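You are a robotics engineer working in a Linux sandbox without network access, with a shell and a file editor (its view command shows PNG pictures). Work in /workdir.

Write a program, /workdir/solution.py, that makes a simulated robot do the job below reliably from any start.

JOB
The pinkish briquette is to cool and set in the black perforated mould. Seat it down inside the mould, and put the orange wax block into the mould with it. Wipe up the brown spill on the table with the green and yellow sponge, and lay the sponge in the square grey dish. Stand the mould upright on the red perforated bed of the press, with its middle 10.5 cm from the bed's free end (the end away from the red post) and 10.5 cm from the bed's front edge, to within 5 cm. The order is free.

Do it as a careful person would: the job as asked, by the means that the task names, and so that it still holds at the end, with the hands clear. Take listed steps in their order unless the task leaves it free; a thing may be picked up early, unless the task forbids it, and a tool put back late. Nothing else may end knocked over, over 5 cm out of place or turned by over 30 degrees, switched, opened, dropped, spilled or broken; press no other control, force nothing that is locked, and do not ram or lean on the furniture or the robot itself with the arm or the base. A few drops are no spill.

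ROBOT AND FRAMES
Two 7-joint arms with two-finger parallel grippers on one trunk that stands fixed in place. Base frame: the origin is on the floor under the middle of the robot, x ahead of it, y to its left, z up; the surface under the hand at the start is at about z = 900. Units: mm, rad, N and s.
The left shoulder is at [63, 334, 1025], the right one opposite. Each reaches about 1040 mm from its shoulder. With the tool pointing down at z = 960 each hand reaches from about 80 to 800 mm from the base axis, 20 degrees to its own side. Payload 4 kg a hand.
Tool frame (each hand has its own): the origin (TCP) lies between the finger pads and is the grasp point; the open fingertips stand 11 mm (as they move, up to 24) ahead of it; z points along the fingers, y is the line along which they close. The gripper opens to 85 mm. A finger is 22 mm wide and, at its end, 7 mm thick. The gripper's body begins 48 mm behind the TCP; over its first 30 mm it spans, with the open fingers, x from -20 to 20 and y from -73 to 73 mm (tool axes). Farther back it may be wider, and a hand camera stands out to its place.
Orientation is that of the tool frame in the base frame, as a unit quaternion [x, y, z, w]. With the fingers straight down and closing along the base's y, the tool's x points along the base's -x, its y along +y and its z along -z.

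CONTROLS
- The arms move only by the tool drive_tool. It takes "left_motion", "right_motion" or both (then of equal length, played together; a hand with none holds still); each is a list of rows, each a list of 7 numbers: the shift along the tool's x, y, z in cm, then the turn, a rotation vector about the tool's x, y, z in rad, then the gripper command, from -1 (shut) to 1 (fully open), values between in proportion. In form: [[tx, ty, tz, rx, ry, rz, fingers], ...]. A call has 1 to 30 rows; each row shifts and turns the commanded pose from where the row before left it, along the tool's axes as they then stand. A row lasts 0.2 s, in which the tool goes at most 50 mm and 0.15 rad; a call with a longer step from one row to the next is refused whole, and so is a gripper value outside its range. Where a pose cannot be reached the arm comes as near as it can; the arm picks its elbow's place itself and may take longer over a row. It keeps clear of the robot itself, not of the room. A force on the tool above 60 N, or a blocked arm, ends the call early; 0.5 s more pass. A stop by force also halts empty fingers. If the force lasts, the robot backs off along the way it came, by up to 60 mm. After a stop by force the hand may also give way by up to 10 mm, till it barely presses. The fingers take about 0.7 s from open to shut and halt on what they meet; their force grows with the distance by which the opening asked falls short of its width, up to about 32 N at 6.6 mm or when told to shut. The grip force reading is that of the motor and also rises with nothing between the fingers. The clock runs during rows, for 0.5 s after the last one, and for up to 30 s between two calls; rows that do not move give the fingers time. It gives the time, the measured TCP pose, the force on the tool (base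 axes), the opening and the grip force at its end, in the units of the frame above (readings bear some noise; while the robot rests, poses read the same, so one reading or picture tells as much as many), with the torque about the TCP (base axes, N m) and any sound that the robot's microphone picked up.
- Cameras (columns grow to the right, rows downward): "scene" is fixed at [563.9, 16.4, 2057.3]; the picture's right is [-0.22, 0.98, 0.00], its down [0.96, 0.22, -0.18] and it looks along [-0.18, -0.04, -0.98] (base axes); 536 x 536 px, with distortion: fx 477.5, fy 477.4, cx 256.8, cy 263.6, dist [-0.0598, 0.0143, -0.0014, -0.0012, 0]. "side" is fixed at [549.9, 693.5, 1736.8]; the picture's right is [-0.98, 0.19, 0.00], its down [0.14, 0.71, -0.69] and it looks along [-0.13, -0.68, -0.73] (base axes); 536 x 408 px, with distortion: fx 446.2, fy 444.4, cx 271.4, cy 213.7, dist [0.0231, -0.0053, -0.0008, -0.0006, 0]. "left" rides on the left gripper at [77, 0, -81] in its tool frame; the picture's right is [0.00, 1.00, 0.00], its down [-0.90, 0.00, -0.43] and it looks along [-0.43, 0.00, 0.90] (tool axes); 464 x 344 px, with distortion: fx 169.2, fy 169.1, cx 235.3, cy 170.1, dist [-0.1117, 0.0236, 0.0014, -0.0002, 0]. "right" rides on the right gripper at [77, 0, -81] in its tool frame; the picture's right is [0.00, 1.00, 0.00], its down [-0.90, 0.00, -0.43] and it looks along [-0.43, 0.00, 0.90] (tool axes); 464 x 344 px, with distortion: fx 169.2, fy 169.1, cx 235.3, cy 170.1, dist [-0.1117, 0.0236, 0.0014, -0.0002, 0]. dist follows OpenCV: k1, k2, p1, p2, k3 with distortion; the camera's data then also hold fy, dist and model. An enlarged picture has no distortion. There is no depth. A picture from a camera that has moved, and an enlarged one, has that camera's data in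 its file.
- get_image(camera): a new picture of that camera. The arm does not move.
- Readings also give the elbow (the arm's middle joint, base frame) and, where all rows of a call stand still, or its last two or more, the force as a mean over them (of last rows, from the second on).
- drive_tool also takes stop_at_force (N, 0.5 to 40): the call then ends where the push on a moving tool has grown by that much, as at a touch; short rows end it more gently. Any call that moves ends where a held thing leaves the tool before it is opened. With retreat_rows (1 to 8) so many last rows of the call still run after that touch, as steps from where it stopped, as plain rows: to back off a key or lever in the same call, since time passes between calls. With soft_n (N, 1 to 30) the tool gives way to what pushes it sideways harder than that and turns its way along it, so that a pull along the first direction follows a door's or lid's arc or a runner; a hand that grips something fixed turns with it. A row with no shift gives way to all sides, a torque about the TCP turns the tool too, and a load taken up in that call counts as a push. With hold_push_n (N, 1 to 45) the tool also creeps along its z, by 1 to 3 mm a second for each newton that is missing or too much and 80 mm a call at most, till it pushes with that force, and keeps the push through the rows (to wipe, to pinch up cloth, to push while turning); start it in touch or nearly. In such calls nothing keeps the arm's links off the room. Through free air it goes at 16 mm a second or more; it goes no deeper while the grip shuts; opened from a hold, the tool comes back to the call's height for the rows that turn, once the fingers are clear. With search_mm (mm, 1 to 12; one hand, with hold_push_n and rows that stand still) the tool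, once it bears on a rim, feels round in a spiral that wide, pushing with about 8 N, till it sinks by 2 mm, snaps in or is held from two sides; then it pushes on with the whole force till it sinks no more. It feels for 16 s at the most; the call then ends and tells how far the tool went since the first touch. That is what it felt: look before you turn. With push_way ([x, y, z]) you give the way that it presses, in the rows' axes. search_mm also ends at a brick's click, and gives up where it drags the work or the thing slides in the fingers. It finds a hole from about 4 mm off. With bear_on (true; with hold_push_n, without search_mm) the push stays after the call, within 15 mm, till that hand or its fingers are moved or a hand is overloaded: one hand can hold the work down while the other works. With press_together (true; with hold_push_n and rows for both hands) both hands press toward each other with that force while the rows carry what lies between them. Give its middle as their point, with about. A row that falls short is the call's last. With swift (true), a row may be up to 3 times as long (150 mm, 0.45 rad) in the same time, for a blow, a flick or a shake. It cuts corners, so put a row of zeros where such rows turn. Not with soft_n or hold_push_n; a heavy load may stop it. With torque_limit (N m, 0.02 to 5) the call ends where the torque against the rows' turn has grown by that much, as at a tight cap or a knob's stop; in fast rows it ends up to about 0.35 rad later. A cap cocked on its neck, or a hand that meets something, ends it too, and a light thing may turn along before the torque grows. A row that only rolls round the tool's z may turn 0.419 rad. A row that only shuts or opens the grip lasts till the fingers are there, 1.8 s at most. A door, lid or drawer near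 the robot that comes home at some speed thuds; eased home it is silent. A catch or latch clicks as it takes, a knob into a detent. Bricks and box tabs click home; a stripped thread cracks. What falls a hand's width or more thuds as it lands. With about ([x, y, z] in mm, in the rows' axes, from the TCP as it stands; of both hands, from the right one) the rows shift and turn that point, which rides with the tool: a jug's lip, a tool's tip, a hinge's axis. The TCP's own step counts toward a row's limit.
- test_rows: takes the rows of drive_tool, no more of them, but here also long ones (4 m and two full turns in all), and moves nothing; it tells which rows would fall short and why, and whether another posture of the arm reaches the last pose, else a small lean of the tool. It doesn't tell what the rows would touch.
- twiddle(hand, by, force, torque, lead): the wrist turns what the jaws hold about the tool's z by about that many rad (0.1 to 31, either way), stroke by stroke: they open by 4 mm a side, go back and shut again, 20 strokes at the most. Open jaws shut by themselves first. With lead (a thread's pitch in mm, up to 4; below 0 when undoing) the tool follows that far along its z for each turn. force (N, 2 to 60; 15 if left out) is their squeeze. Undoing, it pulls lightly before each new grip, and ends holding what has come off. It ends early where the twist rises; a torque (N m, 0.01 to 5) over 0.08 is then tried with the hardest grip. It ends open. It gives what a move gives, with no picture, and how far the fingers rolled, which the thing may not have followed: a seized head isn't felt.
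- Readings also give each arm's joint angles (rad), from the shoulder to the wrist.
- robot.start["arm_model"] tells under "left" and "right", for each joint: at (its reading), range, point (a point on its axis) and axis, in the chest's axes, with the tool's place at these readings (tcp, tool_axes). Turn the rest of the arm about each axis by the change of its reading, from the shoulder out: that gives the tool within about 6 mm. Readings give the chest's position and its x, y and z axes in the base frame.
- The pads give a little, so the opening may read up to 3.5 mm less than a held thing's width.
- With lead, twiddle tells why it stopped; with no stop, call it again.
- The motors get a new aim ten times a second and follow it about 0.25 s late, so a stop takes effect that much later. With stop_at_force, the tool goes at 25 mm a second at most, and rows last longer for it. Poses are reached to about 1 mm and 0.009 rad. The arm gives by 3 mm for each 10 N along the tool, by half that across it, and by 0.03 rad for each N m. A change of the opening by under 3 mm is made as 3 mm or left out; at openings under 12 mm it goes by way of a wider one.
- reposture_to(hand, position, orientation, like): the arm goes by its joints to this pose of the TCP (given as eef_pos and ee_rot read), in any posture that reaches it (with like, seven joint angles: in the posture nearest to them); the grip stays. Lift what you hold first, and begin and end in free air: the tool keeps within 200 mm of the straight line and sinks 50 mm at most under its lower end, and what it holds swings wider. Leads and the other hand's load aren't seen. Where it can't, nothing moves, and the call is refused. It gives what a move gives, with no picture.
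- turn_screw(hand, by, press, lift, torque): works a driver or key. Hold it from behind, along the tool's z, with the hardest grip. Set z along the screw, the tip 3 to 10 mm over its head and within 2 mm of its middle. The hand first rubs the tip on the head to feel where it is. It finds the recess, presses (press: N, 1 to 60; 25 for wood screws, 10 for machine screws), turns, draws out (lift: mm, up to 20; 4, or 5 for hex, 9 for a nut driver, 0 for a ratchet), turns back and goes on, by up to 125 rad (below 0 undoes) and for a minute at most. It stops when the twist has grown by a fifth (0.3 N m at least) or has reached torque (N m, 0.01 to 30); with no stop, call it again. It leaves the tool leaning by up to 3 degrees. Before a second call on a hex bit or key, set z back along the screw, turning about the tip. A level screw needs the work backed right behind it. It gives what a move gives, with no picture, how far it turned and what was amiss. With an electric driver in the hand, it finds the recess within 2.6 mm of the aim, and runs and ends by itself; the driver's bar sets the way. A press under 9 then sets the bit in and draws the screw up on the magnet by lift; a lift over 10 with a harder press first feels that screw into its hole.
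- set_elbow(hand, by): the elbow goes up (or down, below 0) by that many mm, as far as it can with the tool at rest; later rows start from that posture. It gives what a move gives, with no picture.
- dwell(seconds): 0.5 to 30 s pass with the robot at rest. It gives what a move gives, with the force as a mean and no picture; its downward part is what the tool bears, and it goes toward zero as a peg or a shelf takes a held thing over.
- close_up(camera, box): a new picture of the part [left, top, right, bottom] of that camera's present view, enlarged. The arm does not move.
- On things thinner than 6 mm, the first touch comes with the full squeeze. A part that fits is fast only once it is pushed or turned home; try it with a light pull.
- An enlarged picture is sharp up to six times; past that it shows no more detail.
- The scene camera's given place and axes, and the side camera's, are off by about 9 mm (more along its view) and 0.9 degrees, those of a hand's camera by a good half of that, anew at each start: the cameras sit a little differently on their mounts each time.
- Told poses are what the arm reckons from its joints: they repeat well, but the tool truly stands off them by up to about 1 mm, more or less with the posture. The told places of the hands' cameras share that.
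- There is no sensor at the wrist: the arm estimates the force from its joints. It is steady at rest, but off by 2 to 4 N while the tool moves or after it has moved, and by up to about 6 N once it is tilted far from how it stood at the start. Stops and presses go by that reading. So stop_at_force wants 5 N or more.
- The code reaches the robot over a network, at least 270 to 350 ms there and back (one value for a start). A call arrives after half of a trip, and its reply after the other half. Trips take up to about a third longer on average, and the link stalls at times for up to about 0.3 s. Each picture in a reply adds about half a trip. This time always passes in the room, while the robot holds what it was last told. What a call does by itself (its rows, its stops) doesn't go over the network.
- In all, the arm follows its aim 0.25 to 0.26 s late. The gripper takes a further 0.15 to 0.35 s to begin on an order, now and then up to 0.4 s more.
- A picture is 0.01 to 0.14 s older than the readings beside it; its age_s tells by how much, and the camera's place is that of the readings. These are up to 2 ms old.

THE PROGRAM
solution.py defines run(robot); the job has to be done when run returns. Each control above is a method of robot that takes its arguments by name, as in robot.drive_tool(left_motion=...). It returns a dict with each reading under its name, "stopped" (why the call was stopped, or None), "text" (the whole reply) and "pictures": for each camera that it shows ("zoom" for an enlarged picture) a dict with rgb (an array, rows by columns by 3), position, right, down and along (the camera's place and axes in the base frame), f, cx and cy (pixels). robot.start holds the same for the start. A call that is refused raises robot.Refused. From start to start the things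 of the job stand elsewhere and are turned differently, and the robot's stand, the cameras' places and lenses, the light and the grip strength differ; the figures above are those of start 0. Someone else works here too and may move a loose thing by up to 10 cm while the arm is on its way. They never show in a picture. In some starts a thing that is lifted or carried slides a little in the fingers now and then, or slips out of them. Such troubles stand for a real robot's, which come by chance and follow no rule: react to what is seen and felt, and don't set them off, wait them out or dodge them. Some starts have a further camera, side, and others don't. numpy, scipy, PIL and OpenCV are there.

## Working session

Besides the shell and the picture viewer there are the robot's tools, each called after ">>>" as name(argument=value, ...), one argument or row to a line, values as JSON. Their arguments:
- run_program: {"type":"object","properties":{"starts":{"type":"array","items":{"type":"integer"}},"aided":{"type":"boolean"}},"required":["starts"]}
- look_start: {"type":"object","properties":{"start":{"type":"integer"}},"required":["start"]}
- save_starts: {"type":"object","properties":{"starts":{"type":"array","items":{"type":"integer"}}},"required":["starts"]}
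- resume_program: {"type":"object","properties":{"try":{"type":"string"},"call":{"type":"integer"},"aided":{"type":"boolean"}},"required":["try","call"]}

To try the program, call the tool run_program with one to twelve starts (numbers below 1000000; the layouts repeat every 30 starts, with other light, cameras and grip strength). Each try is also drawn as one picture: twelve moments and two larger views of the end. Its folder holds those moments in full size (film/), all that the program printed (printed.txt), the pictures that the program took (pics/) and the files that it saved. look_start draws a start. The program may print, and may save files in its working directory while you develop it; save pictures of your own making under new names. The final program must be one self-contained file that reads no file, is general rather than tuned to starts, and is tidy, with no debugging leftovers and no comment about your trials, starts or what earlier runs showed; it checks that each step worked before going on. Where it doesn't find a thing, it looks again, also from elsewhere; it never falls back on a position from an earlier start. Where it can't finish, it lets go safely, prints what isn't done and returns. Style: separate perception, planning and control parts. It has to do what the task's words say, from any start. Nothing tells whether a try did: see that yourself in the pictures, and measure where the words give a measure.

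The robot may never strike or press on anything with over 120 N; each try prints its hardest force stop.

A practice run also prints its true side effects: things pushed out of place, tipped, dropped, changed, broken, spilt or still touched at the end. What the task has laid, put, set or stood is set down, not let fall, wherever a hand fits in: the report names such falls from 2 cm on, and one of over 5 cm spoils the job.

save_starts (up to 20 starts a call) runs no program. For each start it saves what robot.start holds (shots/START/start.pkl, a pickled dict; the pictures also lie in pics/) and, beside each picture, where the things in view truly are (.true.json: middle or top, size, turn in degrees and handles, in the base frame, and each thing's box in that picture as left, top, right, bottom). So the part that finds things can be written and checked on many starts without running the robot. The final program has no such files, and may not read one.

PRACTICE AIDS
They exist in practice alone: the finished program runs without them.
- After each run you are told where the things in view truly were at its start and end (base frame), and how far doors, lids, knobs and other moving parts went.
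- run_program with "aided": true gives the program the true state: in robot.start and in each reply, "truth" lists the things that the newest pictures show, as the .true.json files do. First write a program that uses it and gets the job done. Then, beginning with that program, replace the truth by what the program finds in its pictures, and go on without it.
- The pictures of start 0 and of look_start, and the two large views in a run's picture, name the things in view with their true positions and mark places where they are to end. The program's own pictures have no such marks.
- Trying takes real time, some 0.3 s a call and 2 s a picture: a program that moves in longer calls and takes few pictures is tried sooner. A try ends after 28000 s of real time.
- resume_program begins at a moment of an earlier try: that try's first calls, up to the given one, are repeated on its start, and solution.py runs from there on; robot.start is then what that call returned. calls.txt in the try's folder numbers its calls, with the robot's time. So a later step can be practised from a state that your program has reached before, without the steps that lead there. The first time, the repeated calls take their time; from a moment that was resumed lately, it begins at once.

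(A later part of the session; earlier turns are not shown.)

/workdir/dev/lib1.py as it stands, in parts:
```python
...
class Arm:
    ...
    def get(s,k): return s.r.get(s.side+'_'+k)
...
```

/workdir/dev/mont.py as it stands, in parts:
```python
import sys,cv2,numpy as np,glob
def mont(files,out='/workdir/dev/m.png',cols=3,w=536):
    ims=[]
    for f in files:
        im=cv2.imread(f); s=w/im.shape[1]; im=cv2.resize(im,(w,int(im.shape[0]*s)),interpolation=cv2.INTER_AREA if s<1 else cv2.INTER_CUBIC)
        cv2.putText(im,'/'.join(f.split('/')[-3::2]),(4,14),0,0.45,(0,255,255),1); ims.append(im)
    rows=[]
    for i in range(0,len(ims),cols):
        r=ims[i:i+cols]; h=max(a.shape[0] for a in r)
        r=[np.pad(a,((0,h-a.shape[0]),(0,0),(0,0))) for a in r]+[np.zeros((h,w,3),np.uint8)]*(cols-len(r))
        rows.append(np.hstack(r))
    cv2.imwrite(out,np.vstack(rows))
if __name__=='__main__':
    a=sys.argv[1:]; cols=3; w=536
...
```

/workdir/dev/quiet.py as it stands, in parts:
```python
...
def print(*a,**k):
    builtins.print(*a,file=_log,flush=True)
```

>>> run_program(
  starts=[30,31,34,35,36,37,38,40,41,43],
  aided=true,
)

```text
start 30: the program ran to its end; ended at 248 s after 145 calls; force stops 0; side effects: none; picture: runs/011_start30/film.png
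truly, at the start (base frame, mm): wet paper briquette middle [287.0, 326.0, 928.0], turned -7.0 degrees; briquette mould middle [401.0, 49.0, 950.0], turned -94.0 degrees; wax block middle [490.0, 250.0, 911.0], turned -90.0 degrees; sponge middle [273.0, -99.0, 916.0]; clip dish middle [516.0, -374.0, 912.0], turned 11.0 degrees; press loading bed top [680.0, 155.0, 945.0], turned -90.0 degrees; briquette press ram middle [680.0, -95.0, 1092.0], slid to 0.0 (shut -2.0, open 50.0); briquette press lever middle [680.0, 90.0, 1324.0], turned to -0.0 degrees (shut 0.0, open 38.0); rubber glove middle [510.0, 513.0, 1028.0], its own corners [[547.0, 567.0, 973.0], [555.0, 469.0, 973.0], [485.0, 480.0, 952.0], [474.0, 558.0, 975.0]], 35% lying open
truly, at the end (base frame, mm): wet paper briquette middle [666.0, 154.0, 977.0], turned -90.0 degrees; briquette mould middle [667.0, 174.0, 995.0], turned -90.0 degrees; wax block middle [672.0, 154.0, 1017.0], turned 180.0 degrees; sponge middle [517.0, -373.0, 920.0]; clip dish middle [516.0, -374.0, 912.0], turned 11.0 degrees; press loading bed top [680.0, 155.0, 945.0], turned -90.0 degrees; rubber glove middle [510.0, 513.0, 1028.0], its own corners [[547.0, 567.0, 973.0], [555.0, 469.0, 973.0], [485.0, 480.0, 952.0], [474.0, 558.0, 975.0]], 35% lying open; rubber glove middle [545.0, 642.0, 1026.0], its own corners [[546.0, 695.0, 979.0], [490.0, 617.0, 981.0], [545.0, 589.0, 959.0], [592.0, 654.0, 942.0]], 32% lying open; pulp wad middle [615.0, 550.0, 952.0], turned -54.0 degrees; wax marker middle [562.0, -624.0, 913.0], turned -158.0 degrees; pulp wad middle [645.0, 455.0, 952.0], turned -83.0 degrees
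truly, parts that move: briquette press ram slides from -2 (shut) to 50 (open) mm: 0 at the start, 0 to 0 on the way, 0 at the end; briquette press lever turns from 0 (shut) to 38 (open) degrees: -0 at the start, -0 to -0 on the way, -0 at the end; wipes tub lid turns from 0 (shut) to 120 (open) degrees: -0 at the start, -0 to -0 on the way, -0 at the end

start 31: the program ran to its end; ended at 247 s after 145 calls; force stops 0; side effects: none; picture: runs/011_start31/film.png
truly, at the start (base frame, mm): wet paper briquette middle [421.0, 430.0, 928.0], turned 171.0 degrees; briquette mould middle [488.0, 91.0, 950.0], turned -77.0 degrees; wax block middle [590.0, 300.0, 911.0], turned -90.0 degrees; sponge middle [452.0, -264.0, 916.0]; clip dish middle [437.0, -408.0, 912.0], turned 85.0 degrees; press loading bed top [780.0, 205.0, 945.0], turned -90.0 degrees; briquette press ram middle [780.0, -45.0, 1092.0], slid to 0.0 (shut -2.0, open 50.0)
truly, at the end (base frame, mm): wet paper briquette middle [778.0, 206.0, 977.0], turned 90.0 degrees; briquette mould middle [779.0, 224.0, 995.0], turned -90.0 degrees; wax block middle [785.0, 204.0, 1017.0], turned -180.0 degrees; sponge middle [437.0, -408.0, 920.0]; clip dish middle [437.0, -408.0, 912.0], turned 85.0 degrees; press loading bed top [780.0, 205.0, 945.0], turned -90.0 degrees; rubber glove middle [610.0, 563.0, 1028.0], its own corners [[647.0, 617.0, 973.0], [655.0, 519.0, 973.0], [585.0, 530.0, 952.0], [574.0, 608.0, 975.0]], 35% lying open
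truly, parts that move: briquette press ram slides from -2 (shut) to 50 (open) mm: 0 at the start, 0 to 0 on the way, 0 at the end; briquette press lever turns from 0 (shut) to 38 (open) degrees: -0 at the start, -0 to -0 on the way, -0 at the end

start 34: the program ran to its end; ended at 247 s after 145 calls; force stops 0; side effects: none; picture: runs/011_start34/film.png
truly, at the start (base frame, mm): wet paper briquette middle [367.0, 249.0, 928.0], turned 165.0 degrees; briquette mould middle [455.0, 27.0, 950.0], turned 97.0 degrees; wax block middle [540.0, 200.0, 911.0], turned -90.0 degrees; sponge middle [381.0, -336.0, 916.0]; clip dish middle [712.0, -401.0, 912.0], turned 31.0 degrees; press loading bed top [730.0, 105.0, 945.0], turned -90.0 degrees; briquette press lever middle [730.0, 40.0, 1324.0], turned to -0.0 degrees (shut 0.0, open 38.0); briquette press ram middle [730.0, -145.0, 1092.0], slid to 0.0 (shut -2.0, open 50.0)
truly, at the end (base frame, mm): wet paper briquette middle [724.0, 105.0, 977.0], turned 91.0 degrees; briquette mould middle [727.0, 85.0, 995.0], turned 90.0 degrees; wax block middle [733.0, 105.0, 1017.0], turned 180.0 degrees; sponge middle [713.0, -400.0, 920.0]; clip dish middle [712.0, -401.0, 912.0], turned 31.0 degrees; press loading bed top [730.0, 105.0, 945.0], turned -90.0 degrees; rubber glove middle [560.0, 463.0, 1028.0], its own corners [[597.0, 517.0, 973.0], [605.0, 419.0, 973.0], [535.0, 430.0, 952.0], [524.0, 508.0, 975.0]], 35% lying open; rubber glove middle [595.0, 592.0, 1026.0], its own corners [[596.0, 645.0, 979.0], [540.0, 567.0, 981.0], [595.0, 539.0, 959.0], [642.0, 604.0, 942.0]], 32% lying open
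truly, parts that move: briquette press lever turns from 0 (shut) to 38 (open) degrees: -0 at the start, -0 to -0 on the way, -0 at the end; briquette press ram slides from -2 (shut) to 50 (open) mm: 0 at the start, 0 to 0 on the way, 0 at the end; wipes tub lid turns from 0 (shut) to 120 (open) degrees: -0 at the start, -0 to -0 on the way, -0 at the end

start 35: the program ran to its end; ended at 246 s after 145 calls; force stops 0; side effects: none; picture: runs/011_start35/film.png
truly, at the start (base frame, mm): wet paper briquette middle [440.0, 320.0, 928.0], turned 0.0 degrees; briquette mould middle [388.0, 63.0, 950.0], turned 167.0 degrees; wax block middle [540.0, 250.0, 911.0], turned -90.0 degrees; sponge middle [389.0, -372.0, 916.0]; clip dish middle [656.0, -423.0, 912.0], turned 6.0 degrees; press loading bed top [730.0, 155.0, 945.0], turned -90.0 degrees; briquette press ram middle [730.0, -95.0, 1092.0], slid to 0.0 (shut -2.0, open 50.0); briquette press lever middle [730.0, 90.0, 1324.0], turned to -0.0 degrees (shut 0.0, open 38.0); rubber glove middle [560.0, 513.0, 1028.0], its own corners [[597.0, 567.0, 973.0], [605.0, 469.0, 973.0], [535.0, 480.0, 952.0], [524.0, 558.0, 975.0]], 35% lying open
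truly, at the end (base frame, mm): wet paper briquette middle [727.0, 155.0, 977.0], turned 90.0 degrees; briquette mould middle [728.0, 135.0, 995.0], turned 90.0 degrees; wax block middle [734.0, 156.0, 1017.0], turned 180.0 degrees; sponge middle [656.0, -422.0, 920.0]; clip dish middle [656.0, -423.0, 912.0], turned 6.0 degrees; press loading bed top [730.0, 155.0, 945.0], turned -90.0 degrees; rubber glove middle [560.0, 513.0, 1028.0], its own corners [[597.0, 567.0, 973.0], [605.0, 469.0, 973.0], [535.0, 480.0, 952.0], [524.0, 558.0, 975.0]], 35% lying open; rubber glove middle [595.0, 642.0, 1026.0], its own corners [[596.0, 695.0, 979.0], [539.0, 617.0, 981.0], [595.0, 589.0, 959.0], [642.0, 654.0, 942.0]], 32% lying open
truly, parts that move: briquette press ram slides from -2 (shut) to 50 (open) mm: 0 at the start, 0 to 0 on the way, 0 at the end; briquette press lever turns from 0 (shut) to 38 (open) degrees: -0 at the start, -0 to -0 on the way, -0 at the end; wipes tub lid turns from 0 (shut) to 120 (open) degrees: -0 at the start, -0 to -0 on the way, -0 at the end

start 36: the program ran to its end; ended at 251 s after 145 calls; force stops 0; side effects: none; picture: runs/011_start36/film.png
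truly, at the start (base frame, mm): wet paper briquette middle [302.0, 330.0, 928.0], turned -3.0 degrees; briquette mould middle [400.0, 80.0, 950.0], turned 0.0 degrees; wax block middle [490.0, 250.0, 911.0], turned -90.0 degrees; sponge middle [457.0, -270.0, 916.0]; clip dish middle [631.0, -368.0, 912.0], turned 166.0 degrees; press loading bed top [680.0, 155.0, 945.0], turned -90.0 degrees; briquette press ram middle [680.0, -95.0, 1092.0], slid to 0.0 (shut -2.0, open 50.0); briquette press lever middle [680.0, 90.0, 1324.0], turned to -0.0 degrees (shut 0.0, open 38.0); rubber glove middle [510.0, 513.0, 1028.0], its own corners [[547.0, 567.0, 973.0], [555.0, 469.0, 973.0], [485.0, 480.0, 952.0], [474.0, 558.0, 975.0]], 35% lying open
truly, at the end (base frame, mm): wet paper briquette middle [678.0, 153.0, 977.0], turned -90.0 degrees; briquette mould middle [677.0, 136.0, 995.0], turned 90.0 degrees; wax block middle [685.0, 156.0, 1017.0], turned 180.0 degrees; sponge middle [630.0, -367.0, 920.0]; clip dish middle [631.0, -368.0, 912.0], turned 166.0 degrees; press loading bed top [680.0, 155.0, 945.0], turned -90.0 degrees; rubber glove middle [510.0, 513.0, 1028.0], its own corners [[547.0, 567.0, 973.0], [555.0, 469.0, 973.0], [485.0, 480.0, 952.0], [474.0, 558.0, 975.0]], 35% lying open; rubber glove middle [545.0, 642.0, 1026.0], its own corners [[546.0, 695.0, 979.0], [490.0, 617.0, 981.0], [545.0, 589.0, 959.0], [592.0, 654.0, 942.0]], 32% lying open; pulp wad middle [615.0, 550.0, 952.0], turned -54.0 degrees; wax marker middle [562.0, -624.0, 913.0], turned -158.0 degrees; pulp wad middle [645.0, 455.0, 952.0], turned -83.0 degrees
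truly, parts that move: briquette press ram slides from -2 (shut) to 50 (open) mm: 0 at the start, 0 to 0 on the way, 0 at the end; briquette press lever turns from 0 (shut) to 38 (open) degrees: -0 at the start, -0 to -0 on the way, -0 at the end; wipes tub lid turns from 0 (shut) to 120 (open) degrees: -0 at the start, -0 to -0 on the way, -0 at the end

start 37: the program ran to its end; ended at 247 s after 145 calls; force stops 0; side effects: none; picture: runs/011_start37/film.png
truly, at the start (base frame, mm): wet paper briquette middle [440.0, 270.0, 928.0], turned 0.0 degrees; briquette mould middle [406.0, 32.0, 950.0], turned 99.0 degrees; wax block middle [540.0, 200.0, 911.0], turned -90.0 degrees; sponge middle [371.0, -318.0, 916.0]; clip dish middle [544.0, -453.0, 912.0], turned -125.0 degrees; press loading bed top [730.0, 105.0, 945.0], turned -90.0 degrees; rubber glove middle [560.0, 463.0, 1028.0], its own corners [[597.0, 517.0, 973.0], [605.0, 419.0, 973.0], [535.0, 430.0, 952.0], [524.0, 508.0, 975.0]], 35% lying open; briquette press ram middle [730.0, -145.0, 1092.0], slid to 0.0 (shut -2.0, open 50.0); briquette press lever middle [730.0, 40.0, 1324.0], turned to -0.0 degrees (shut 0.0, open 38.0)
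truly, at the end (base frame, mm): wet paper briquette middle [725.0, 105.0, 977.0], turned 91.0 degrees; briquette mould middle [727.0, 86.0, 995.0], turned 90.0 degrees; wax block middle [734.0, 107.0, 1017.0], turned 180.0 degrees; sponge middle [548.0, -456.0, 920.0]; clip dish middle [544.0, -453.0, 912.0], turned -125.0 degrees; press loading bed top [730.0, 105.0, 945.0], turned -90.0 degrees; rubber glove middle [560.0, 463.0, 1028.0], its own corners [[597.0, 517.0, 973.0], [605.0, 419.0, 973.0], [535.0, 430.0, 952.0], [524.0, 508.0, 975.0]], 35% lying open; rubber glove middle [595.0, 592.0, 1026.0], its own corners [[596.0, 645.0, 979.0], [540.0, 567.0, 981.0], [595.0, 539.0, 959.0], [642.0, 604.0, 942.0]], 32% lying open
truly, parts that move: briquette press ram slides from -2 (shut) to 50 (open) mm: 0 at the start, 0 to 0 on the way, 0 at the end; briquette press lever turns from 0 (shut) to 38 (open) degrees: -0 at the start, -0 to -0 on the way, -0 at the end; wipes tub lid turns from 0 (shut) to 120 (open) degrees: -0 at the start, -0 to -0 on the way, -0 at the end

start 38: the program ran to its end; ended at 245 s after 145 calls; force stops 0; side effects: none; picture: runs/011_start38/film.png
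truly, at the start (base frame, mm): wet paper briquette middle [390.0, 320.0, 928.0], turned 0.0 degrees; briquette mould middle [313.0, 59.0, 950.0], turned 2.0 degrees; wax block middle [490.0, 250.0, 911.0], turned -90.0 degrees; sponge middle [314.0, -291.0, 916.0]; clip dish middle [374.0, -440.0, 912.0], turned 105.0 degrees; press loading bed top [680.0, 155.0, 945.0], turned -90.0 degrees; briquette press lever middle [680.0, 90.0, 1324.0], turned to -0.0 degrees (shut 0.0, open 38.0); briquette press ram middle [680.0, -95.0, 1092.0], slid to 0.0 (shut -2.0, open 50.0); rubber glove middle [510.0, 513.0, 1028.0], its own corners [[547.0, 567.0, 973.0], [555.0, 469.0, 973.0], [485.0, 480.0, 952.0], [474.0, 558.0, 975.0]], 35% lying open
truly, at the end (base frame, mm): wet paper briquette middle [677.0, 157.0, 977.0], turned 90.0 degrees; briquette mould middle [678.0, 135.0, 995.0], turned 91.0 degrees; wax block middle [684.0, 155.0, 1017.0], turned -179.0 degrees; sponge middle [375.0, -438.0, 920.0]; clip dish middle [374.0, -440.0, 912.0], turned 105.0 degrees; press loading bed top [680.0, 155.0, 945.0], turned -90.0 degrees; rubber glove middle [510.0, 513.0, 1028.0], its own corners [[547.0, 567.0, 973.0], [555.0, 469.0, 973.0], [485.0, 480.0, 952.0], [474.0, 558.0, 975.0]], 35% lying open; rubber glove middle [545.0, 642.0, 1026.0], its own corners [[546.0, 695.0, 979.0], [489.0, 617.0, 981.0], [545.0, 589.0, 959.0], [592.0, 654.0, 942.0]], 32% lying open; pulp wad middle [615.0, 550.0, 952.0], turned -54.0 degrees; wax marker middle [562.0, -623.0, 913.0], turned -158.0 degrees; pulp wad middle [645.0, 455.0, 952.0], turned -83.0 degrees
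truly, parts that move: briquette press lever turns from 0 (shut) to 38 (open) degrees: -0 at the start, -0 to -0 on the way, -0 at the end; briquette press ram slides from -2 (shut) to 50 (open) mm: 0 at the start, 0 to 0 on the way, 0 at the end

start 40: the program ran to its end; ended at 243 s after 145 calls; force stops 0; side effects: none; picture: runs/011_start40/film.png
truly, at the start (base frame, mm): wet paper briquette middle [440.0, 270.0, 928.0], turned 0.0 degrees; briquette mould middle [457.0, 39.0, 950.0], turned 101.0 degrees; wax block middle [540.0, 200.0, 911.0], turned -90.0 degrees; sponge middle [372.0, -350.0, 916.0]; clip dish middle [504.0, -526.0, 912.0], turned -167.0 degrees; press loading bed top [730.0, 105.0, 945.0], turned -90.0 degrees; briquette press lever middle [730.0, 40.0, 1324.0], turned to -0.0 degrees (shut 0.0, open 38.0); briquette press ram middle [730.0, -145.0, 1092.0], slid to 0.0 (shut -2.0, open 50.0)
truly, at the end (base frame, mm): wet paper briquette middle [727.0, 103.0, 977.0], turned 90.0 degrees; briquette mould middle [728.0, 84.0, 995.0], turned 90.0 degrees; wax block middle [733.0, 104.0, 1017.0], turned 180.0 degrees; sponge middle [504.0, -524.0, 920.0]; clip dish middle [504.0, -526.0, 912.0], turned -167.0 degrees; press loading bed top [730.0, 105.0, 945.0], turned -90.0 degrees; rubber glove middle [560.0, 463.0, 1028.0], its own corners [[597.0, 517.0, 973.0], [605.0, 419.0, 973.0], [535.0, 430.0, 952.0], [524.0, 508.0, 975.0]], 35% lying open; rubber glove middle [595.0, 592.0, 1026.0], its own corners [[596.0, 645.0, 979.0], [540.0, 567.0, 981.0], [595.0, 539.0, 959.0], [642.0, 604.0, 942.0]], 32% lying open
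truly, parts that move: briquette press lever turns from 0 (shut) to 38 (open) degrees: -0 at the start, -0 to -0 on the way, -0 at the end; briquette press ram slides from -2 (shut) to 50 (open) mm: 0 at the start, 0 to 0 on the way, 0 at the end; wipes tub lid turns from 0 (shut) to 120 (open) degrees: -0 at the start, -0 to -0 on the way, -0 at the end

start 41: the program ran to its end; ended at 242 s after 145 calls; force stops 0; side effects: none; picture: runs/011_start41/film.png
truly, at the start (base frame, mm): wet paper briquette middle [371.0, 417.0, 928.0], turned 13.0 degrees; briquette mould middle [450.0, 80.0, 950.0], turned 0.0 degrees; wax block middle [540.0, 250.0, 911.0], turned -90.0 degrees; sponge middle [420.0, -427.0, 916.0]; clip dish middle [665.0, -375.0, 912.0], turned 58.0 degrees; press loading bed top [730.0, 155.0, 945.0], turned -90.0 degrees; briquette press ram middle [730.0, -95.0, 1092.0], slid to 0.0 (shut -2.0, open 50.0); briquette press lever middle [730.0, 90.0, 1324.0], turned to -0.0 degrees (shut 0.0, open 38.0); rubber glove middle [560.0, 513.0, 1028.0], its own corners [[597.0, 567.0, 973.0], [605.0, 469.0, 973.0], [535.0, 480.0, 952.0], [524.0, 558.0, 975.0]], 35% lying open
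truly, at the end (base frame, mm): wet paper briquette middle [727.0, 155.0, 977.0], turned 90.0 degrees; briquette mould middle [728.0, 135.0, 995.0], turned 90.0 degrees; wax block middle [732.0, 155.0, 1017.0], turned -180.0 degrees; sponge middle [666.0, -375.0, 920.0]; clip dish middle [665.0, -375.0, 912.0], turned 58.0 degrees; press loading bed top [730.0, 155.0, 945.0], turned -90.0 degrees; rubber glove middle [560.0, 513.0, 1028.0], its own corners [[597.0, 567.0, 973.0], [605.0, 469.0, 973.0], [535.0, 480.0, 952.0], [524.0, 558.0, 975.0]], 35% lying open; rubber glove middle [595.0, 642.0, 1026.0], its own corners [[596.0, 695.0, 979.0], [540.0, 617.0, 981.0], [595.0, 589.0, 959.0], [642.0, 654.0, 942.0]], 32% lying open
truly, parts that move: briquette press ram slides from -2 (shut) to 50 (open) mm: 0 at the start, 0 to 0 on the way, 0 at the end; briquette press lever turns from 0 (shut) to 38 (open) degrees: -0 at the start, -0 to -0 on the way, -0 at the end; wipes tub lid turns from 0 (shut) to 120 (open) degrees: -0 at the start, -0 to -0 on the way, -0 at the end

start 43: the program ran to its end; ended at 233 s after 145 calls; force stops 0; side effects: none; picture: runs/011_start43/film.png
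truly, at the start (base frame, mm): wet paper briquette middle [343.0, 317.0, 928.0], turned 156.0 degrees; briquette mould middle [406.0, 79.0, 950.0], turned -85.0 degrees; wax block middle [540.0, 300.0, 911.0], turned -90.0 degrees; sponge middle [339.0, -266.0, 916.0]; clip dish middle [666.0, -352.0, 912.0], turned -25.0 degrees; press loading bed top [730.0, 205.0, 945.0], turned -90.0 degrees; briquette press ram middle [730.0, -45.0, 1092.0], slid to 0.0 (shut -2.0, open 50.0); briquette press lever middle [730.0, 140.0, 1324.0], turned to -0.0 degrees (shut 0.0, open 38.0)
truly, at the end (base frame, mm): wet paper briquette middle [726.0, 204.0, 977.0], turned 90.0 degrees; briquette mould middle [728.0, 225.0, 995.0], turned -90.0 degrees; wax block middle [733.0, 206.0, 1017.0], turned 180.0 degrees; sponge middle [665.0, -352.0, 920.0]; clip dish middle [666.0, -352.0, 912.0], turned -25.0 degrees; press loading bed top [730.0, 205.0, 945.0], turned -90.0 degrees; rubber glove middle [560.0, 563.0, 1028.0], its own corners [[597.0, 617.0, 973.0], [605.0, 519.0, 973.0], [535.0, 530.0, 952.0], [524.0, 608.0, 975.0]], 35% lying open
truly, parts that move: briquette press ram slides from -2 (shut) to 50 (open) mm: 0 at the start, 0 to 0 on the way, 0 at the end; briquette press lever turns from 0 (shut) to 38 (open) degrees: -0 at the start, -0 to -0 on the way, -0 at the end; wipes tub lid turns from 0 (shut) to 120 (open) degrees: -0 at the start, -0 to -0 on the way, -0 at the end
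```

```bash
cd /workdir; for d in runs/011_start* runs/010_start3; do echo == $d; grep -E "truth mould(0|2|_lifted|_mid|_over|_bed )|>>|held thing" $d/log.txt | sed "s/'name': 'briquette mould', //; s/     truth //" | tr '\n' ' ' | cut -c1-700; echo; done; for d in runs/011_start*; do echo $d; grep -E "^t=[0-9.]+ l" $d/log.txt | sed 's/.* p \[/[/; s/ F .* el / /' | awk '{print}' | python3 -c "
import sys,re,numpy as np
A=np.array([[float(x) for x in re.findall(r'-?[0-9.]+',l)] for l in sys.stdin]); i=A[:,5].argmin(); print(' lowest elbow',A[i])"; done
```

```text
== runs/011_start30
mould0 {'centre': [401.0, 49.0, 950.0], 'yaw': -94.0, 'tilt': 0} mould2 {'centre': [356.0, 99.0, 950.0], 'yaw': -94.0, 'tilt': 0} mould_lifted {'centre': [346.0, 98.0, 1031.0], 'yaw': -94.0, 'tilt': 1} mould_mid {'centre': [401.0, 145.0, 1031.0], 'yaw': -90.0, 'tilt': 1} mould_over {'centre': [668.0, 174.0, 1030.0], 'yaw': -90.0, 'tilt': 1} mould_bed {'centre': [667.0, 174.0, 995.0], 'yaw': -90.0, 'tilt': 0} 

== runs/011_start31
mould0 {'centre': [488.0, 91.0, 950.0], 'yaw': -77.0, 'tilt': 0} mould2 {'centre': [488.0, 91.0, 950.0], 'yaw': -77.0, 'tilt': 0} mould_lifted {'centre': [489.0, 92.0, 1028.0], 'yaw': -77.0, 'tilt': 1} mould_mid {'centre': [511.0, 195.0, 1028.0], 'yaw': -90.0, 'tilt': 1} mould_over {'centre': [779.0, 226.0, 1028.0], 'yaw': -90.0, 'tilt': 1} mould_bed {'centre': [778.0, 225.0, 995.0], 'yaw': -90.0, 'tilt': 0} 

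== runs/011_start34
mould0 {'centre': [455.0, 27.0, 950.0], 'yaw': 97.0, 'tilt': 0} mould2 {'centre': [455.0, 27.0, 950.0], 'yaw': 97.0, 'tilt': 0} mould_lifted {'centre': [457.0, 27.0, 1029.0], 'yaw': 97.0, 'tilt': 1} mould_mid {'centre': [462.0, 56.0, 1029.0], 'yaw': 91.0, 'tilt': 1} mould_over {'centre': [729.0, 83.0, 1025.0], 'yaw': 90.0, 'tilt': 1} mould_bed {'centre': [728.0, 85.0, 995.0], 'yaw': 90.0, 'tilt': 0} 

== runs/011_start35
mould0 {'centre': [388.0, 63.0, 950.0], 'yaw': 167.0, 'tilt': 0} mould2 {'centre': [388.0, 63.0, 950.0], 'yaw': 167.0, 'tilt': 0} mould_lifted {'centre': [388.0, 63.0, 1028.0], 'yaw': 167.0, 'tilt': 1} mould_mid {'centre': [461.0, 105.0, 1028.0], 'yaw': 90.0, 'tilt': 1} mould_over {'centre': [728.0, 135.0, 1027.0], 'yaw': 90.0, 'tilt': 0} mould_bed {'centre': [728.0, 135.0, 995.0], 'yaw': 90.0, 'tilt': 0} 

== runs/011_start36
mould0 {'centre': [400.0, 80.0, 950.0], 'yaw': 0.0, 'tilt': 0} mould2 {'centre': [400.0, 80.0, 950.0], 'yaw': 0.0, 'tilt': 0} mould_lifted {'centre': [401.0, 79.0, 1028.0], 'yaw': 0.0, 'tilt': 1} mould_mid {'centre': [411.0, 105.0, 1029.0], 'yaw': 90.0, 'tilt': 1} mould_over {'centre': [677.0, 136.0, 1018.0], 'yaw': 91.0, 'tilt': 1} mould_bed {'centre': [677.0, 135.0, 995.0], 'yaw': 90.0, 'tilt': 0} 

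== runs/011_start37
mould0 {'centre': [406.0, 32.0, 950.0], 'yaw': 99.0, 'tilt': 0} mould2 {'centre': [406.0, 32.0, 950.0], 'yaw': 99.0, 'tilt': 0} mould_lifted {'centre': [406.0, 32.0, 1028.0], 'yaw': 99.0, 'tilt': 1} mould_mid {'centre': [461.0, 55.0, 1029.0], 'yaw': 91.0, 'tilt': 1} mould_over {'centre': [728.0, 85.0, 1027.0], 'yaw': 90.0, 'tilt': 1} mould_bed {'centre': [727.0, 85.0, 995.0], 'yaw': 90.0, 'tilt': 0} 

== runs/011_start38
mould0 {'centre': [313.0, 59.0, 950.0], 'yaw': 2.0, 'tilt': 0} mould2 {'centre': [313.0, 59.0, 950.0], 'yaw': 2.0, 'tilt': 0} mould_lifted {'centre': [313.0, 59.0, 1028.0], 'yaw': 2.0, 'tilt': 1} mould_mid {'centre': [408.0, 105.0, 1028.0], 'yaw': 90.0, 'tilt': 1} mould_over {'centre': [677.0, 136.0, 1030.0], 'yaw': 90.0, 'tilt': 1} mould_bed {'centre': [677.0, 134.0, 995.0], 'yaw': 90.0, 'tilt': 0} 

== runs/011_start40
mould0 {'centre': [457.0, 39.0, 950.0], 'yaw': 101.0, 'tilt': 0} mould2 {'centre': [457.0, 39.0, 950.0], 'yaw': 101.0, 'tilt': 0} mould_lifted {'centre': [457.0, 39.0, 1029.0], 'yaw': 101.0, 'tilt': 1} mould_mid {'centre': [461.0, 55.0, 1030.0], 'yaw': 90.0, 'tilt': 1} mould_over {'centre': [728.0, 85.0, 1030.0], 'yaw': 90.0, 'tilt': 1} mould_bed {'centre': [728.0, 84.0, 995.0], 'yaw': 90.0, 'tilt': 0} 

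== runs/011_start41
mould0 {'centre': [450.0, 80.0, 950.0], 'yaw': 0.0, 'tilt': 0} mould2 {'centre': [450.0, 80.0, 950.0], 'yaw': 0.0, 'tilt': 0} mould_lifted {'centre': [451.0, 79.0, 1030.0], 'yaw': 1.0, 'tilt': 1} mould_mid {'centre': [461.0, 105.0, 1030.0], 'yaw': 90.0, 'tilt': 1} mould_over {'centre': [728.0, 136.0, 1031.0], 'yaw': 90.0, 'tilt': 1} mould_bed {'centre': [728.0, 135.0, 995.0], 'yaw': 90.0, 'tilt': 0} 

== runs/011_start43
mould0 {'centre': [406.0, 79.0, 950.0], 'yaw': -85.0, 'tilt': 0} mould2 {'centre': [406.0, 79.0, 950.0], 'yaw': -85.0, 'tilt': 0} mould_lifted {'centre': [406.0, 80.0, 1028.0], 'yaw': -85.0, 'tilt': 1} mould_mid {'centre': [459.0, 196.0, 1029.0], 'yaw': -90.0, 'tilt': 1} mould_over {'centre': [727.0, 223.0, 1028.0], 'yaw': -90.0, 'tilt': 1} mould_bed {'centre': [728.0, 225.0, 995.0], 'yaw': -90.0, 'tilt': 0} 

== runs/010_start3
mould0 {'centre': [428.0, 127.0, 950.0], 'yaw': -89.0, 'tilt': 0} mould2 {'centre': [428.0, 127.0, 950.0], 'yaw': -89.0, 'tilt': 0} mould_lifted {'centre': [428.0, 127.0, 1028.0], 'yaw': -89.0, 'tilt': 1} mould_mid {'centre': [461.0, 145.0, 1029.0], 'yaw': -90.0, 'tilt': 1} mould_over {'centre': [727.0, 175.0, 1023.0], 'yaw': -90.0, 'tilt': 1} mould_bed {'centre': [726.0, 175.0, 995.0], 'yaw': -90.0, 'tilt': 0} 

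runs/011_start30
 lowest elbow [ 667.2  154.4 1035.6  358.   414.  1310. ]
runs/011_start31
 lowest elbow [ 777.7  204.5 1100.   354.   300.  1325. ]
runs/011_start34
 lowest elbow [ 726.4  105.7 1035.9  364.   318.  1315. ]
runs/011_start35
 lowest elbow [ 440.2  322.6  959.   229.   707.  1104. ]
runs/011_start36
 lowest elbow [ 677.7  156.7 1035.4  301.   343.  1370. ]
runs/011_start37
 lowest elbow [ 724.   150.8 1029.3  260.   105.  1320. ]
runs/011_start38
 lowest elbow [ 390.3  322.   959.6  123.   642.  1301. ]
runs/011_start40
 lowest elbow [ 540.4  194.3  929.   238.    63.  1296. ]
runs/011_start41
 lowest elbow [ 370.   419.5  959.3   52.   728.  1160. ]
runs/011_start43
 lowest elbow [ 540.2  293.5  929.3  254.    49.  1271. ]
```

```bash
cd /workdir; cat > dev/rec.py <<'EOF'
import pickle,glob,numpy as np
np.set_printoptions(precision=1, suppress=True, linewidth=170)
def recs(pat='runs/01[01]_start*'):
    for d in sorted(glob.glob('/workdir/'+pat)):
        yield d.split('/')[-1],pickle.load(open(d+'/rec.pkl','rb'))
def tr(r,name):
    for t in r['truth']:
        if name in t['name']: return t
EOF
cat > dev/t1.py <<'EOF'
from rec import *
for n,R in recs():
    print(n)
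    for name,tags in (('mould',('mould_gripped','mould_lifted','mould_mid','mould_over')),('wet',('briq_gripped','briq_lifted','briq_side','briq_over','briq_down')),('wax b',('wax_gripped','wax_lifted','wax_over')),('sponge',('sponge_gripped','sponge_lifted','sponge_wiped','dish0','dish1','sponge_over'))):
        out=[]
        for r in R:
            t=tr(r,name)
            if r['tag'] in tags and t: out.append('%s t%s'%(np.round(r['R'].T@(np.array(t['centre'])-r['p'])).astype(int),t.get('tilt','')))
        print('  ',name,' '.join(out))
EOF
cd dev; python3 t1.py; cd ..; grep -n -E "mould[012_]" -A1 runs/011_start30/log.txt | cut -c1-170 | head -30; grep -E "mould_mid" -A3 runs/011_start36/log.txt | cut -c1-190
```

```text
010_start2
   mould [-14 -66  30] t0 [-14 -66  30] t1 [-15 -66  33] t1 [-15 -66  33] t1
   wet [-16  -1  27] t0 [-16   0  27] t0 [-16   0  27] t0 [-17   0  28] t0 [-16  -1  28] t0
   wax b [-4 -1 19] t0 [-5  0 20] t0 [-5 -1 21] t4
   sponge [-3  0 15] t [-4  0 19] t [-3  1 14] t [-3  0 18] t [-3  0 19] t [-3  1 18] t
010_start3
   mould [-14 -66  31] t0 [-15 -66  32] t1 [-14 -66  32] t1 [-17 -66  37] t1
   wet [-15   0  27] t0 [-15   0  27] t0 [-15   1  26] t0 [-17   0  29] t0 [-17   0  30] t0
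   wax b [-2  0 20] t0 [-2  0 19] t0 [-2 -1 19] t0
   sponge [-3  0 16] t [-4  1 20] t [-3  0 15] t [-2 -1 20] t [-3  0 20] t [-3  0 19] t
011_start30
   mould [-22 -65  25] t0 [-22 -66  25] t1 [-22 -66  25] t1 [-23 -66  25] t1
   wet [-15   0  28] t0 [-15   0  27] t0 [-20  -1  34] t0 [-22   0  36] t1 [-23   0  36] t1
   wax b [-3  0 19] t0 [-3  0 19] t0 [-4  0 19] t0
   sponge [-2  0 15] t [-2  0 18] t [-2  1 13] t [-2  0 18] t [-2  0 17] t [-2  0 17] t
011_start31
   mould [-14 -67  31] t0 [-14 -66  32] t1 [-14 -67  33] t1 [-14 -66  32] t1
   wet [-16   0  27] t0 [-16  -1  27] t0 [-16   1  26] t0 [-17   0  27] t1 [-17   1  27] t0
   wax b [-2  0 20] t0 [-2  0 20] t0 [-2  0 20] t0
   sponge [-2  2 15] t [-3  1 19] t [-2  1 12] t [-2  0 17] t [-3  0 17] t [-3  1 17] t
011_start34
   mould [-13  66  30] t0 [-13  67  32] t1 [-13  66  32] t1 [-16  66  36] t1
   wet [-16   1  27] t0 [-17   0  27] t0 [-23  -1  36] t1 [-24   0  36] t1 [-24   0  37] t1
   wax b [-3  0 20] t0 [-3  0 20] t0 [-2  0 20] t0
   sponge [-3  0 15] t [-4  0 18] t [-4  0 13] t [-3 -1 17] t [-3  0 17] t [-4 -1 17] t
011_start35
   mould [-15  67  31] t0 [-14  66  32] t1 [-14  66  32] t1 [-15  65  32] t0
   wet [-15   0  26] t0 [-15   0  26] t0 [-16   1  27] t0 [-15   0  27] t0 [-15   0  27] t0
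   wax b [-3  0 19] t0 [-3  1 19] t0 [-3 -1 19] t0
   sponge [-3  0 15] t [-3  0 19] t [-2  0 12] t [-2  0 17] t [-2  0 17] t [-2  0 17] t
011_start36
   mould [-14  66  31] t0 [-14  65  32] t1 [-14  66  31] t1 [-20  66  42] t1
   wet [-17   0  28] t0 [-17   0  27] t1 [-16   1  28] t0 [-15   0  28] t0 [-15   0  27] t0
   wax b [-3  1 19] t0 [-2  0 19] t0 [-2 -1 19] t0
   sponge [-3  1 14] t [-3 -1 17] t [-3  1 14] t [-3  0 16] t [-3  1 17] t [-3  0 17] t
011_start37
   mould [-15  66  31] t0 [-15  66  32] t1 [-15  65  32] t1 [-15  65  31] t1
   wet [-15   0  28] t0 [-16   0  28] t0 [-18   0  31] t0 [-22   0  36] t2 [-22   0  36] t2
   wax b [-3  1 19] t0 [-2  0 20] t0 [-2  0 18] t0
   sponge [-4  0 16] t [-4  0 21] t [2 0 8] t [ 2  0 11] t [ 2  1 11] t [ 2  0 12] t
011_start38
   mould [-15  66  31] t0 [-15  66  32] t1 [-16  66  31] t1 [-15  66  31] t1
   wet [-16   0  27] t0 [-16   0  28] t0 [-15   0  27] t0 [-16   0  27] t0 [-16   0  27] t1
   wax b [-3  0 19] t0 [-3  0 20] t0 [-3  0 19] t0
   sponge [-3  0 15] t [-3  0 19] t [-2  0 12] t [-1  0 17] t [-1  0 17] t [-2  0 17] t
011_start40
   mould [-14  66  30] t0 [-14  66  30] t1 [-14  67  31] t1 [-13  66  31] t1
   wet [-16   0  28] t0 [-15   0  28] t0 [-19   0  31] t0 [-18   0  31] t0 [-18   1  31] t0
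   wax b [-3  0 19] t0 [-3  1 19] t1 [-3  1 20] t0
   sponge [-3 -1 15] t [-3 -1 19] t [-4  0 17] t [-4  0 19] t [-3 -1 19] t [-3 -2 19] t
011_start41
   mould [-14  67  29] t0 [-13  66  30] t1 [-13  66  30] t1 [-13  66  31] t1
   wet [-15   0  27] t0 [-16   0  28] t0 [-16   0  28] t0 [-15  -1  27] t0 [-16  -1  27] t0
   wax b [-3  0 20] t0 [-3  1 20] t0 [-4  0 19] t0
   sponge [-3 -1 15] t [-4 -1 19] t [-2  0 13] t [-3  0 17] t [-2  1 18] t [-2  0 17] t
011_start43
   mould [-14 -67  31] t0 [-15 -67  31] t1 [-15 -66  32] t1 [-15 -66  31] t1
   wet [-16  -2  27] t0 [-16  -1  28] t0 [-16   0  27] t0 [-17   0  28] t0 [-18   0  28] t0
   wax b [-2  0 20] t0 [-3 -1 20] t0 [-3  0 20] t0
   sponge [-3  0 16] t [-3  1 20] t [-4  1 16] t [-4  0 20] t [-4  0 20] t [-4  1 20] t
19:     truth mould0 {'name': 'briquette mould', 'centre': [401.0, 49.0, 950.0], 'yaw': -94.0, 'tilt': 0}
20-t=52.5 l  grip 85.0 p [ 278.8  449.5 1201.4] F [0.41, -0.14, 0.03] T [-0.12, 0.02, -0.02] open 85.1 0.0 q [ 0.2 -0.2  0.6  1.5  0.1  1.8  1.9] el [ -14.  355. 1438.]
--
22:     truth mould1 {'name': 'briquette mould', 'centre': [401.0, 49.0, 950.0], 'yaw': -94.0, 'tilt': 0}
23-t=59.3 l  grip 25.0 p [ 399.5   29.1 1129.4] F [2.14, -0.62, -0.14] T [-0.11, 0.21, 0.15] open 25.3 0.0 q [ 0.5  0.1 -0.6  1.6  0.5  1.2 -1.1] el [ 103.  315. 1443.]
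--
25:     truth mould2 {'name': 'briquette mould', 'centre': [356.0, 99.0, 950.0], 'yaw': -94.0, 'tilt': 0}
26-t=62.7 l  move err [-0.7  1.4  0. ] 0.005 p [ 347.7   34.8 1045. ] F [3.2, -0.3, 1.3] T [-0.12, 0.29, 0.09] open 25.3 0.2 q [ 0.6  0.1 -0.5  1.9  0.6  1.  -1.4] el [  
--
29:     truth mould_gripped {'name': 'briquette mould', 'centre': [348.0, 100.0, 950.0], 'yaw': -94.0, 'tilt': 0}
30-t=71.5 l  move err [-0.3 -1.5  0.7] 0.011 p [ 348.1   31.9 1063.7] F [2.8, -0.5, -9.6] T [-0.56, 0.26, 0.03] open 4.0 27.1 q [ 0.6  0.1 -0.5  1.9  0.6  1.  -1.4] el [ 
--
32:     truth mould_lifted {'name': 'briquette mould', 'centre': [346.0, 98.0, 1031.0], 'yaw': -94.0, 'tilt': 1}
33-t=75.2 l  move err [0.2 0.  0.5] 0.005 p [ 407.2   79.  1063.5] F [2.1, -0.1, -7.8] T [-0.59, 0.1, 0.11] open 4.0 27.2 q [ 0.5  0.1 -0.4  1.9  0.6  1.  -1.2] el [  88.
34:     truth mould_mid {'name': 'briquette mould', 'centre': [401.0, 145.0, 1031.0], 'yaw': -90.0, 'tilt': 1}
35-t=79.7 l  move err [ 1.2 -0.4 -0.2] 0.003 p [ 675.2  108.6 1062.8] F [2.3, 0.9, -8.0] T [-0.83, 0.13, -0.09] open 4.0 27.2 q [ 0.2  0.5 -0.4  1.3  0.5  1.  -0.7] el [ 
--
37:     truth mould_over {'name': 'briquette mould', 'centre': [668.0, 174.0, 1030.0], 'yaw': -90.0, 'tilt': 1}
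38-  STOP stopped in row 12 (left hand): the force on the tool changed by as much as was asked; the commanded pose now lies on the row's line, as far along as the tool go
--
44:     truth mould_bed {'name': 'briquette mould', 'centre': [667.0, 174.0, 995.0], 'yaw': -90.0, 'tilt': 0}
45-t=96.2 l  move err [-0.4 -0.7 -0.1] 0.005 p [ 399.6  199.3 1129.9] F [1.8, -0.6, -0.1] T [-0.01, 0.12, 0.13] open 85.1 0.1 q [ 0.1 -0.3 -0.4  2.   0.2  0.9 -0.6] el [ 
46:     truth mould_bed_far {'name': 'briquette mould', 'centre': [667.0, 174.0, 995.0], 'yaw': -90.0, 'tilt': 0}
47-t=98.1 l  grip 85.0 p [ 399.8  199.3 1129.9] F [1.89, -0.37, -0.48] T [-0.08, 0.11, 0.12] open 85.1 0.0 q [ 0.1 -0.3 -0.4  2.   0.2  0.9 -0.6] el [ -49.  351. 1431.]
--
60:     truth mould_with_briq0 {'name': 'briquette mould', 'centre': [667.0, 174.0, 995.0], 'yaw': -90.0, 'tilt': 0}
61-t=118.8 l  move err [ 1.4 -0.1 -0.2] 0.005 p [ 391.4   53.9 1019.8] F [2.2, 0.0, -5.7] T [-0.16, 0.28, 0.17] open 80.0 29.6 q [ 0.   0.4 -1.4  2.   1.1  1.2 -1.9] el [
     truth mould_mid {'name': 'briquette mould', 'centre': [411.0, 105.0, 1029.0], 'yaw': 90.0, 'tilt': 1}
t=83.7 l  move err [-0.8  1.4  0.9] 0.006 p [ 673.2  202.4 1063.9] F [-0.7, -1.3, -7.4] T [0.44, 0.06, 0.13] open 4.0 29.2 q [ 0.3  0.4  0.   1.4  0.2  0.8 -0.4] el [ 224.  286. 1410.]
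t=85.2 l  rest p [ 673.3  201.4 1064.2] F [-0.89, -0.25, -9.5] T [0.32, -0.14, -0.01] open 4.0 29.1 q [ 0.3  0.4  0.   1.4  0.2  0.8 -0.4] el [ 226.  285. 1409.]
     truth mould_over {'name': 'briquette mould', 'centre': [677.0, 136.0, 1018.0], 'yaw': 91.0, 'tilt': 1}
```

```bash
cd /workdir; for d in runs/00[6-9]*; do f=$d/log.txt; [ -f $f ] || f=$d/printed.txt; echo "== $d $(grep -c 'left the tool' $f)"; grep -B4 -A3 'left the tool' $f | cut -c1-200; done
```

```text
== runs/006_start0 0
== runs/006_start16 0
== runs/007_start0 0
== runs/007_start16 0
== runs/008_start1 1
     truth {'name': 'briquette mould', 'centre': [489.0, 90.0, 950.0], 'yaw': -77.0, 'tilt': 0}
t=70.0 l  move err [0.7 0.4 0.2] 0.002 p [ 504.5   26.1 1040.2] F [-0.6, 0.1, -0.2] T [-0.03, -0.11, 0.02] open 22.1 0.0 q [ 1.1  0.4  0.4  1.5  0.3  1.  -1.1]
t=72.8 l  move err [ 0.1 -0.1 -0.5] 0.003 p [503.9  25.6 989.5] F [0.0, 0.4, 0.5] T [-0.07, -0.13, 0.15] open 22.1 0.1 q [ 1.1  0.4  0.4  1.6  0.3  0.9 -1.1]
t=74.7 l  grip 0.0 p [504.   25.3 989.8] F [0.19, 0.13, 0.61] T [-0.01, 0.01, 0.09] open 3.9 29.9 q [ 1.1  0.4  0.4  1.6  0.3  0.9 -1.1]
  STOP stopped in row 5 (left hand): the held thing left the tool; the commanded pose is now the measured one
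t=76.7 l  move err [ 1.2 -0.9  1.7] 0.003 p [ 505.    24.8 1056.7] F [-1.1, -0.1, 0.0] T [-0.12, -0.17, 0.18] open 0.0 26.5 q [ 1.   0.4  0.4  1.4  0.2  1.1 -1. ]
t=78.2 l  rest p [ 504.9   24.8 1057. ] F [-0.3, -0.39, -0.51] T [-0.09, -0.22, -0.16] open 0.0 26.8 q [ 1.   0.4  0.4  1.4  0.2  1.1 -1. ]
     truth {'name': 'briquette mould', 'centre': [490.0, 80.0, 950.0], 'yaw': -76.0, 'tilt': 0}
== runs/008_start2 0
== runs/008_start3 0
== runs/008_start4 0
== runs/008_start5 1
t=73.0 l  grip 0.0 p [323.3  78.7 989.9] F [-3.41, 1.19, 1.77] T [-0.12, -0.27, 0.12] open 4.1 20.9 q [ 0.5  0.1  0.2  2.  -0.6  1.   1.7]
t=75.0 l  move err [ 0.2  1.  -1. ] 0.025 p [ 323.9   78.8 1054. ] F [-3.1, 0.9, -16.0] T [0.09, 0.37, 0.25] open 5.2 23.0 q [ 0.5  0.1  0.2  1.9 -0.5  1.2  1.6]
t=77.1 l  rest p [ 323.2   78.6 1054.9] F [-2.25, -0.06, -15.51] T [0.24, 0.56, 0.03] open 5.2 22.0 q [ 0.6  0.1  0.2  1.9 -0.5  1.2  1.6]
     truth {'name': 'briquette mould', 'centre': [386.0, 64.0, 1011.0], 'yaw': 167.0, 'tilt': 3}
  STOP stopped in row 18 (left hand): the held thing left the tool; the commanded pose is now the measured one
t=81.8 l  move err [-49.    7.8   2.3] 0.616 p [ 421.    61.8 1057.3] F [-1.9, -0.6, 1.8] T [-0.05, -0.16, 0.09] open 0.0 19.4 q [ 0.7  0.1  0.   1.9  0.   0.8 -0. ]
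t=85.9 l  move err [-0.1  0.7 -0.4] 0.007 p [ 729.9  109.7 1054.6] F [-1.0, 0.5, 0.3] T [-0.31, 0.04, -0.04] open 0.0 19.1 q [ 0.5  0.7  0.2  0.9 -0.   1.1 -0.3]
     truth {'name': 'briquette mould', 'centre': [416.0, 73.0, 950.0], 'yaw': -132.0, 'tilt': 0}
== runs/008_start6 0
== runs/008_start7 0
== runs/008_start8 0
== runs/009_start1 0
== runs/009_start12 0
== runs/009_start5 0
== runs/009_start9 0
```

```bash
cd /workdir/dev; cat > show.py <<'EOF'
import sys,cv2
from rec import *
def sheet(ims,cols=4,out='/workdir/dev/m.png',scale=1):
    o=[]
    h=max(i.shape[0] for _,i in ims); w=max(i.shape[1] for _,i in ims)
    for t,im in ims:
        im=np.pad(im,((0,h-im.shape[0]),(0,w-im.shape[1]),(0,0)))[:,:,::-1].copy()
        if scale!=1: im=cv2.resize(im,None,fx=scale,fy=scale,interpolation=cv2.INTER_CUBIC if scale>1 else cv2.INTER_AREA)
        cv2.putText(im,t,(4,14),0,0.45,(0,255,255),1); o.append(im)
    while len(o)%cols: o.append(np.zeros_like(o[0]))
    cv2.imwrite(out,np.vstack([np.hstack(o[i:i+cols]) for i in range(0,len(o),cols)]))
if __name__=='__main__':
    pat=sys.argv[1]; tags=sys.argv[2].split(',')
    sheet([(n[4:]+' '+r['tag'],r['pic']['rgb']) for n,R in recs(pat) for r in R if r['tag'] in tags or tags==['all']],int(sys.argv[3]) if len(sys.argv)>3 else 4)
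EOF
python3 show.py 'runs/011_start3[04]' cal 5
```

```text
(no output)
```

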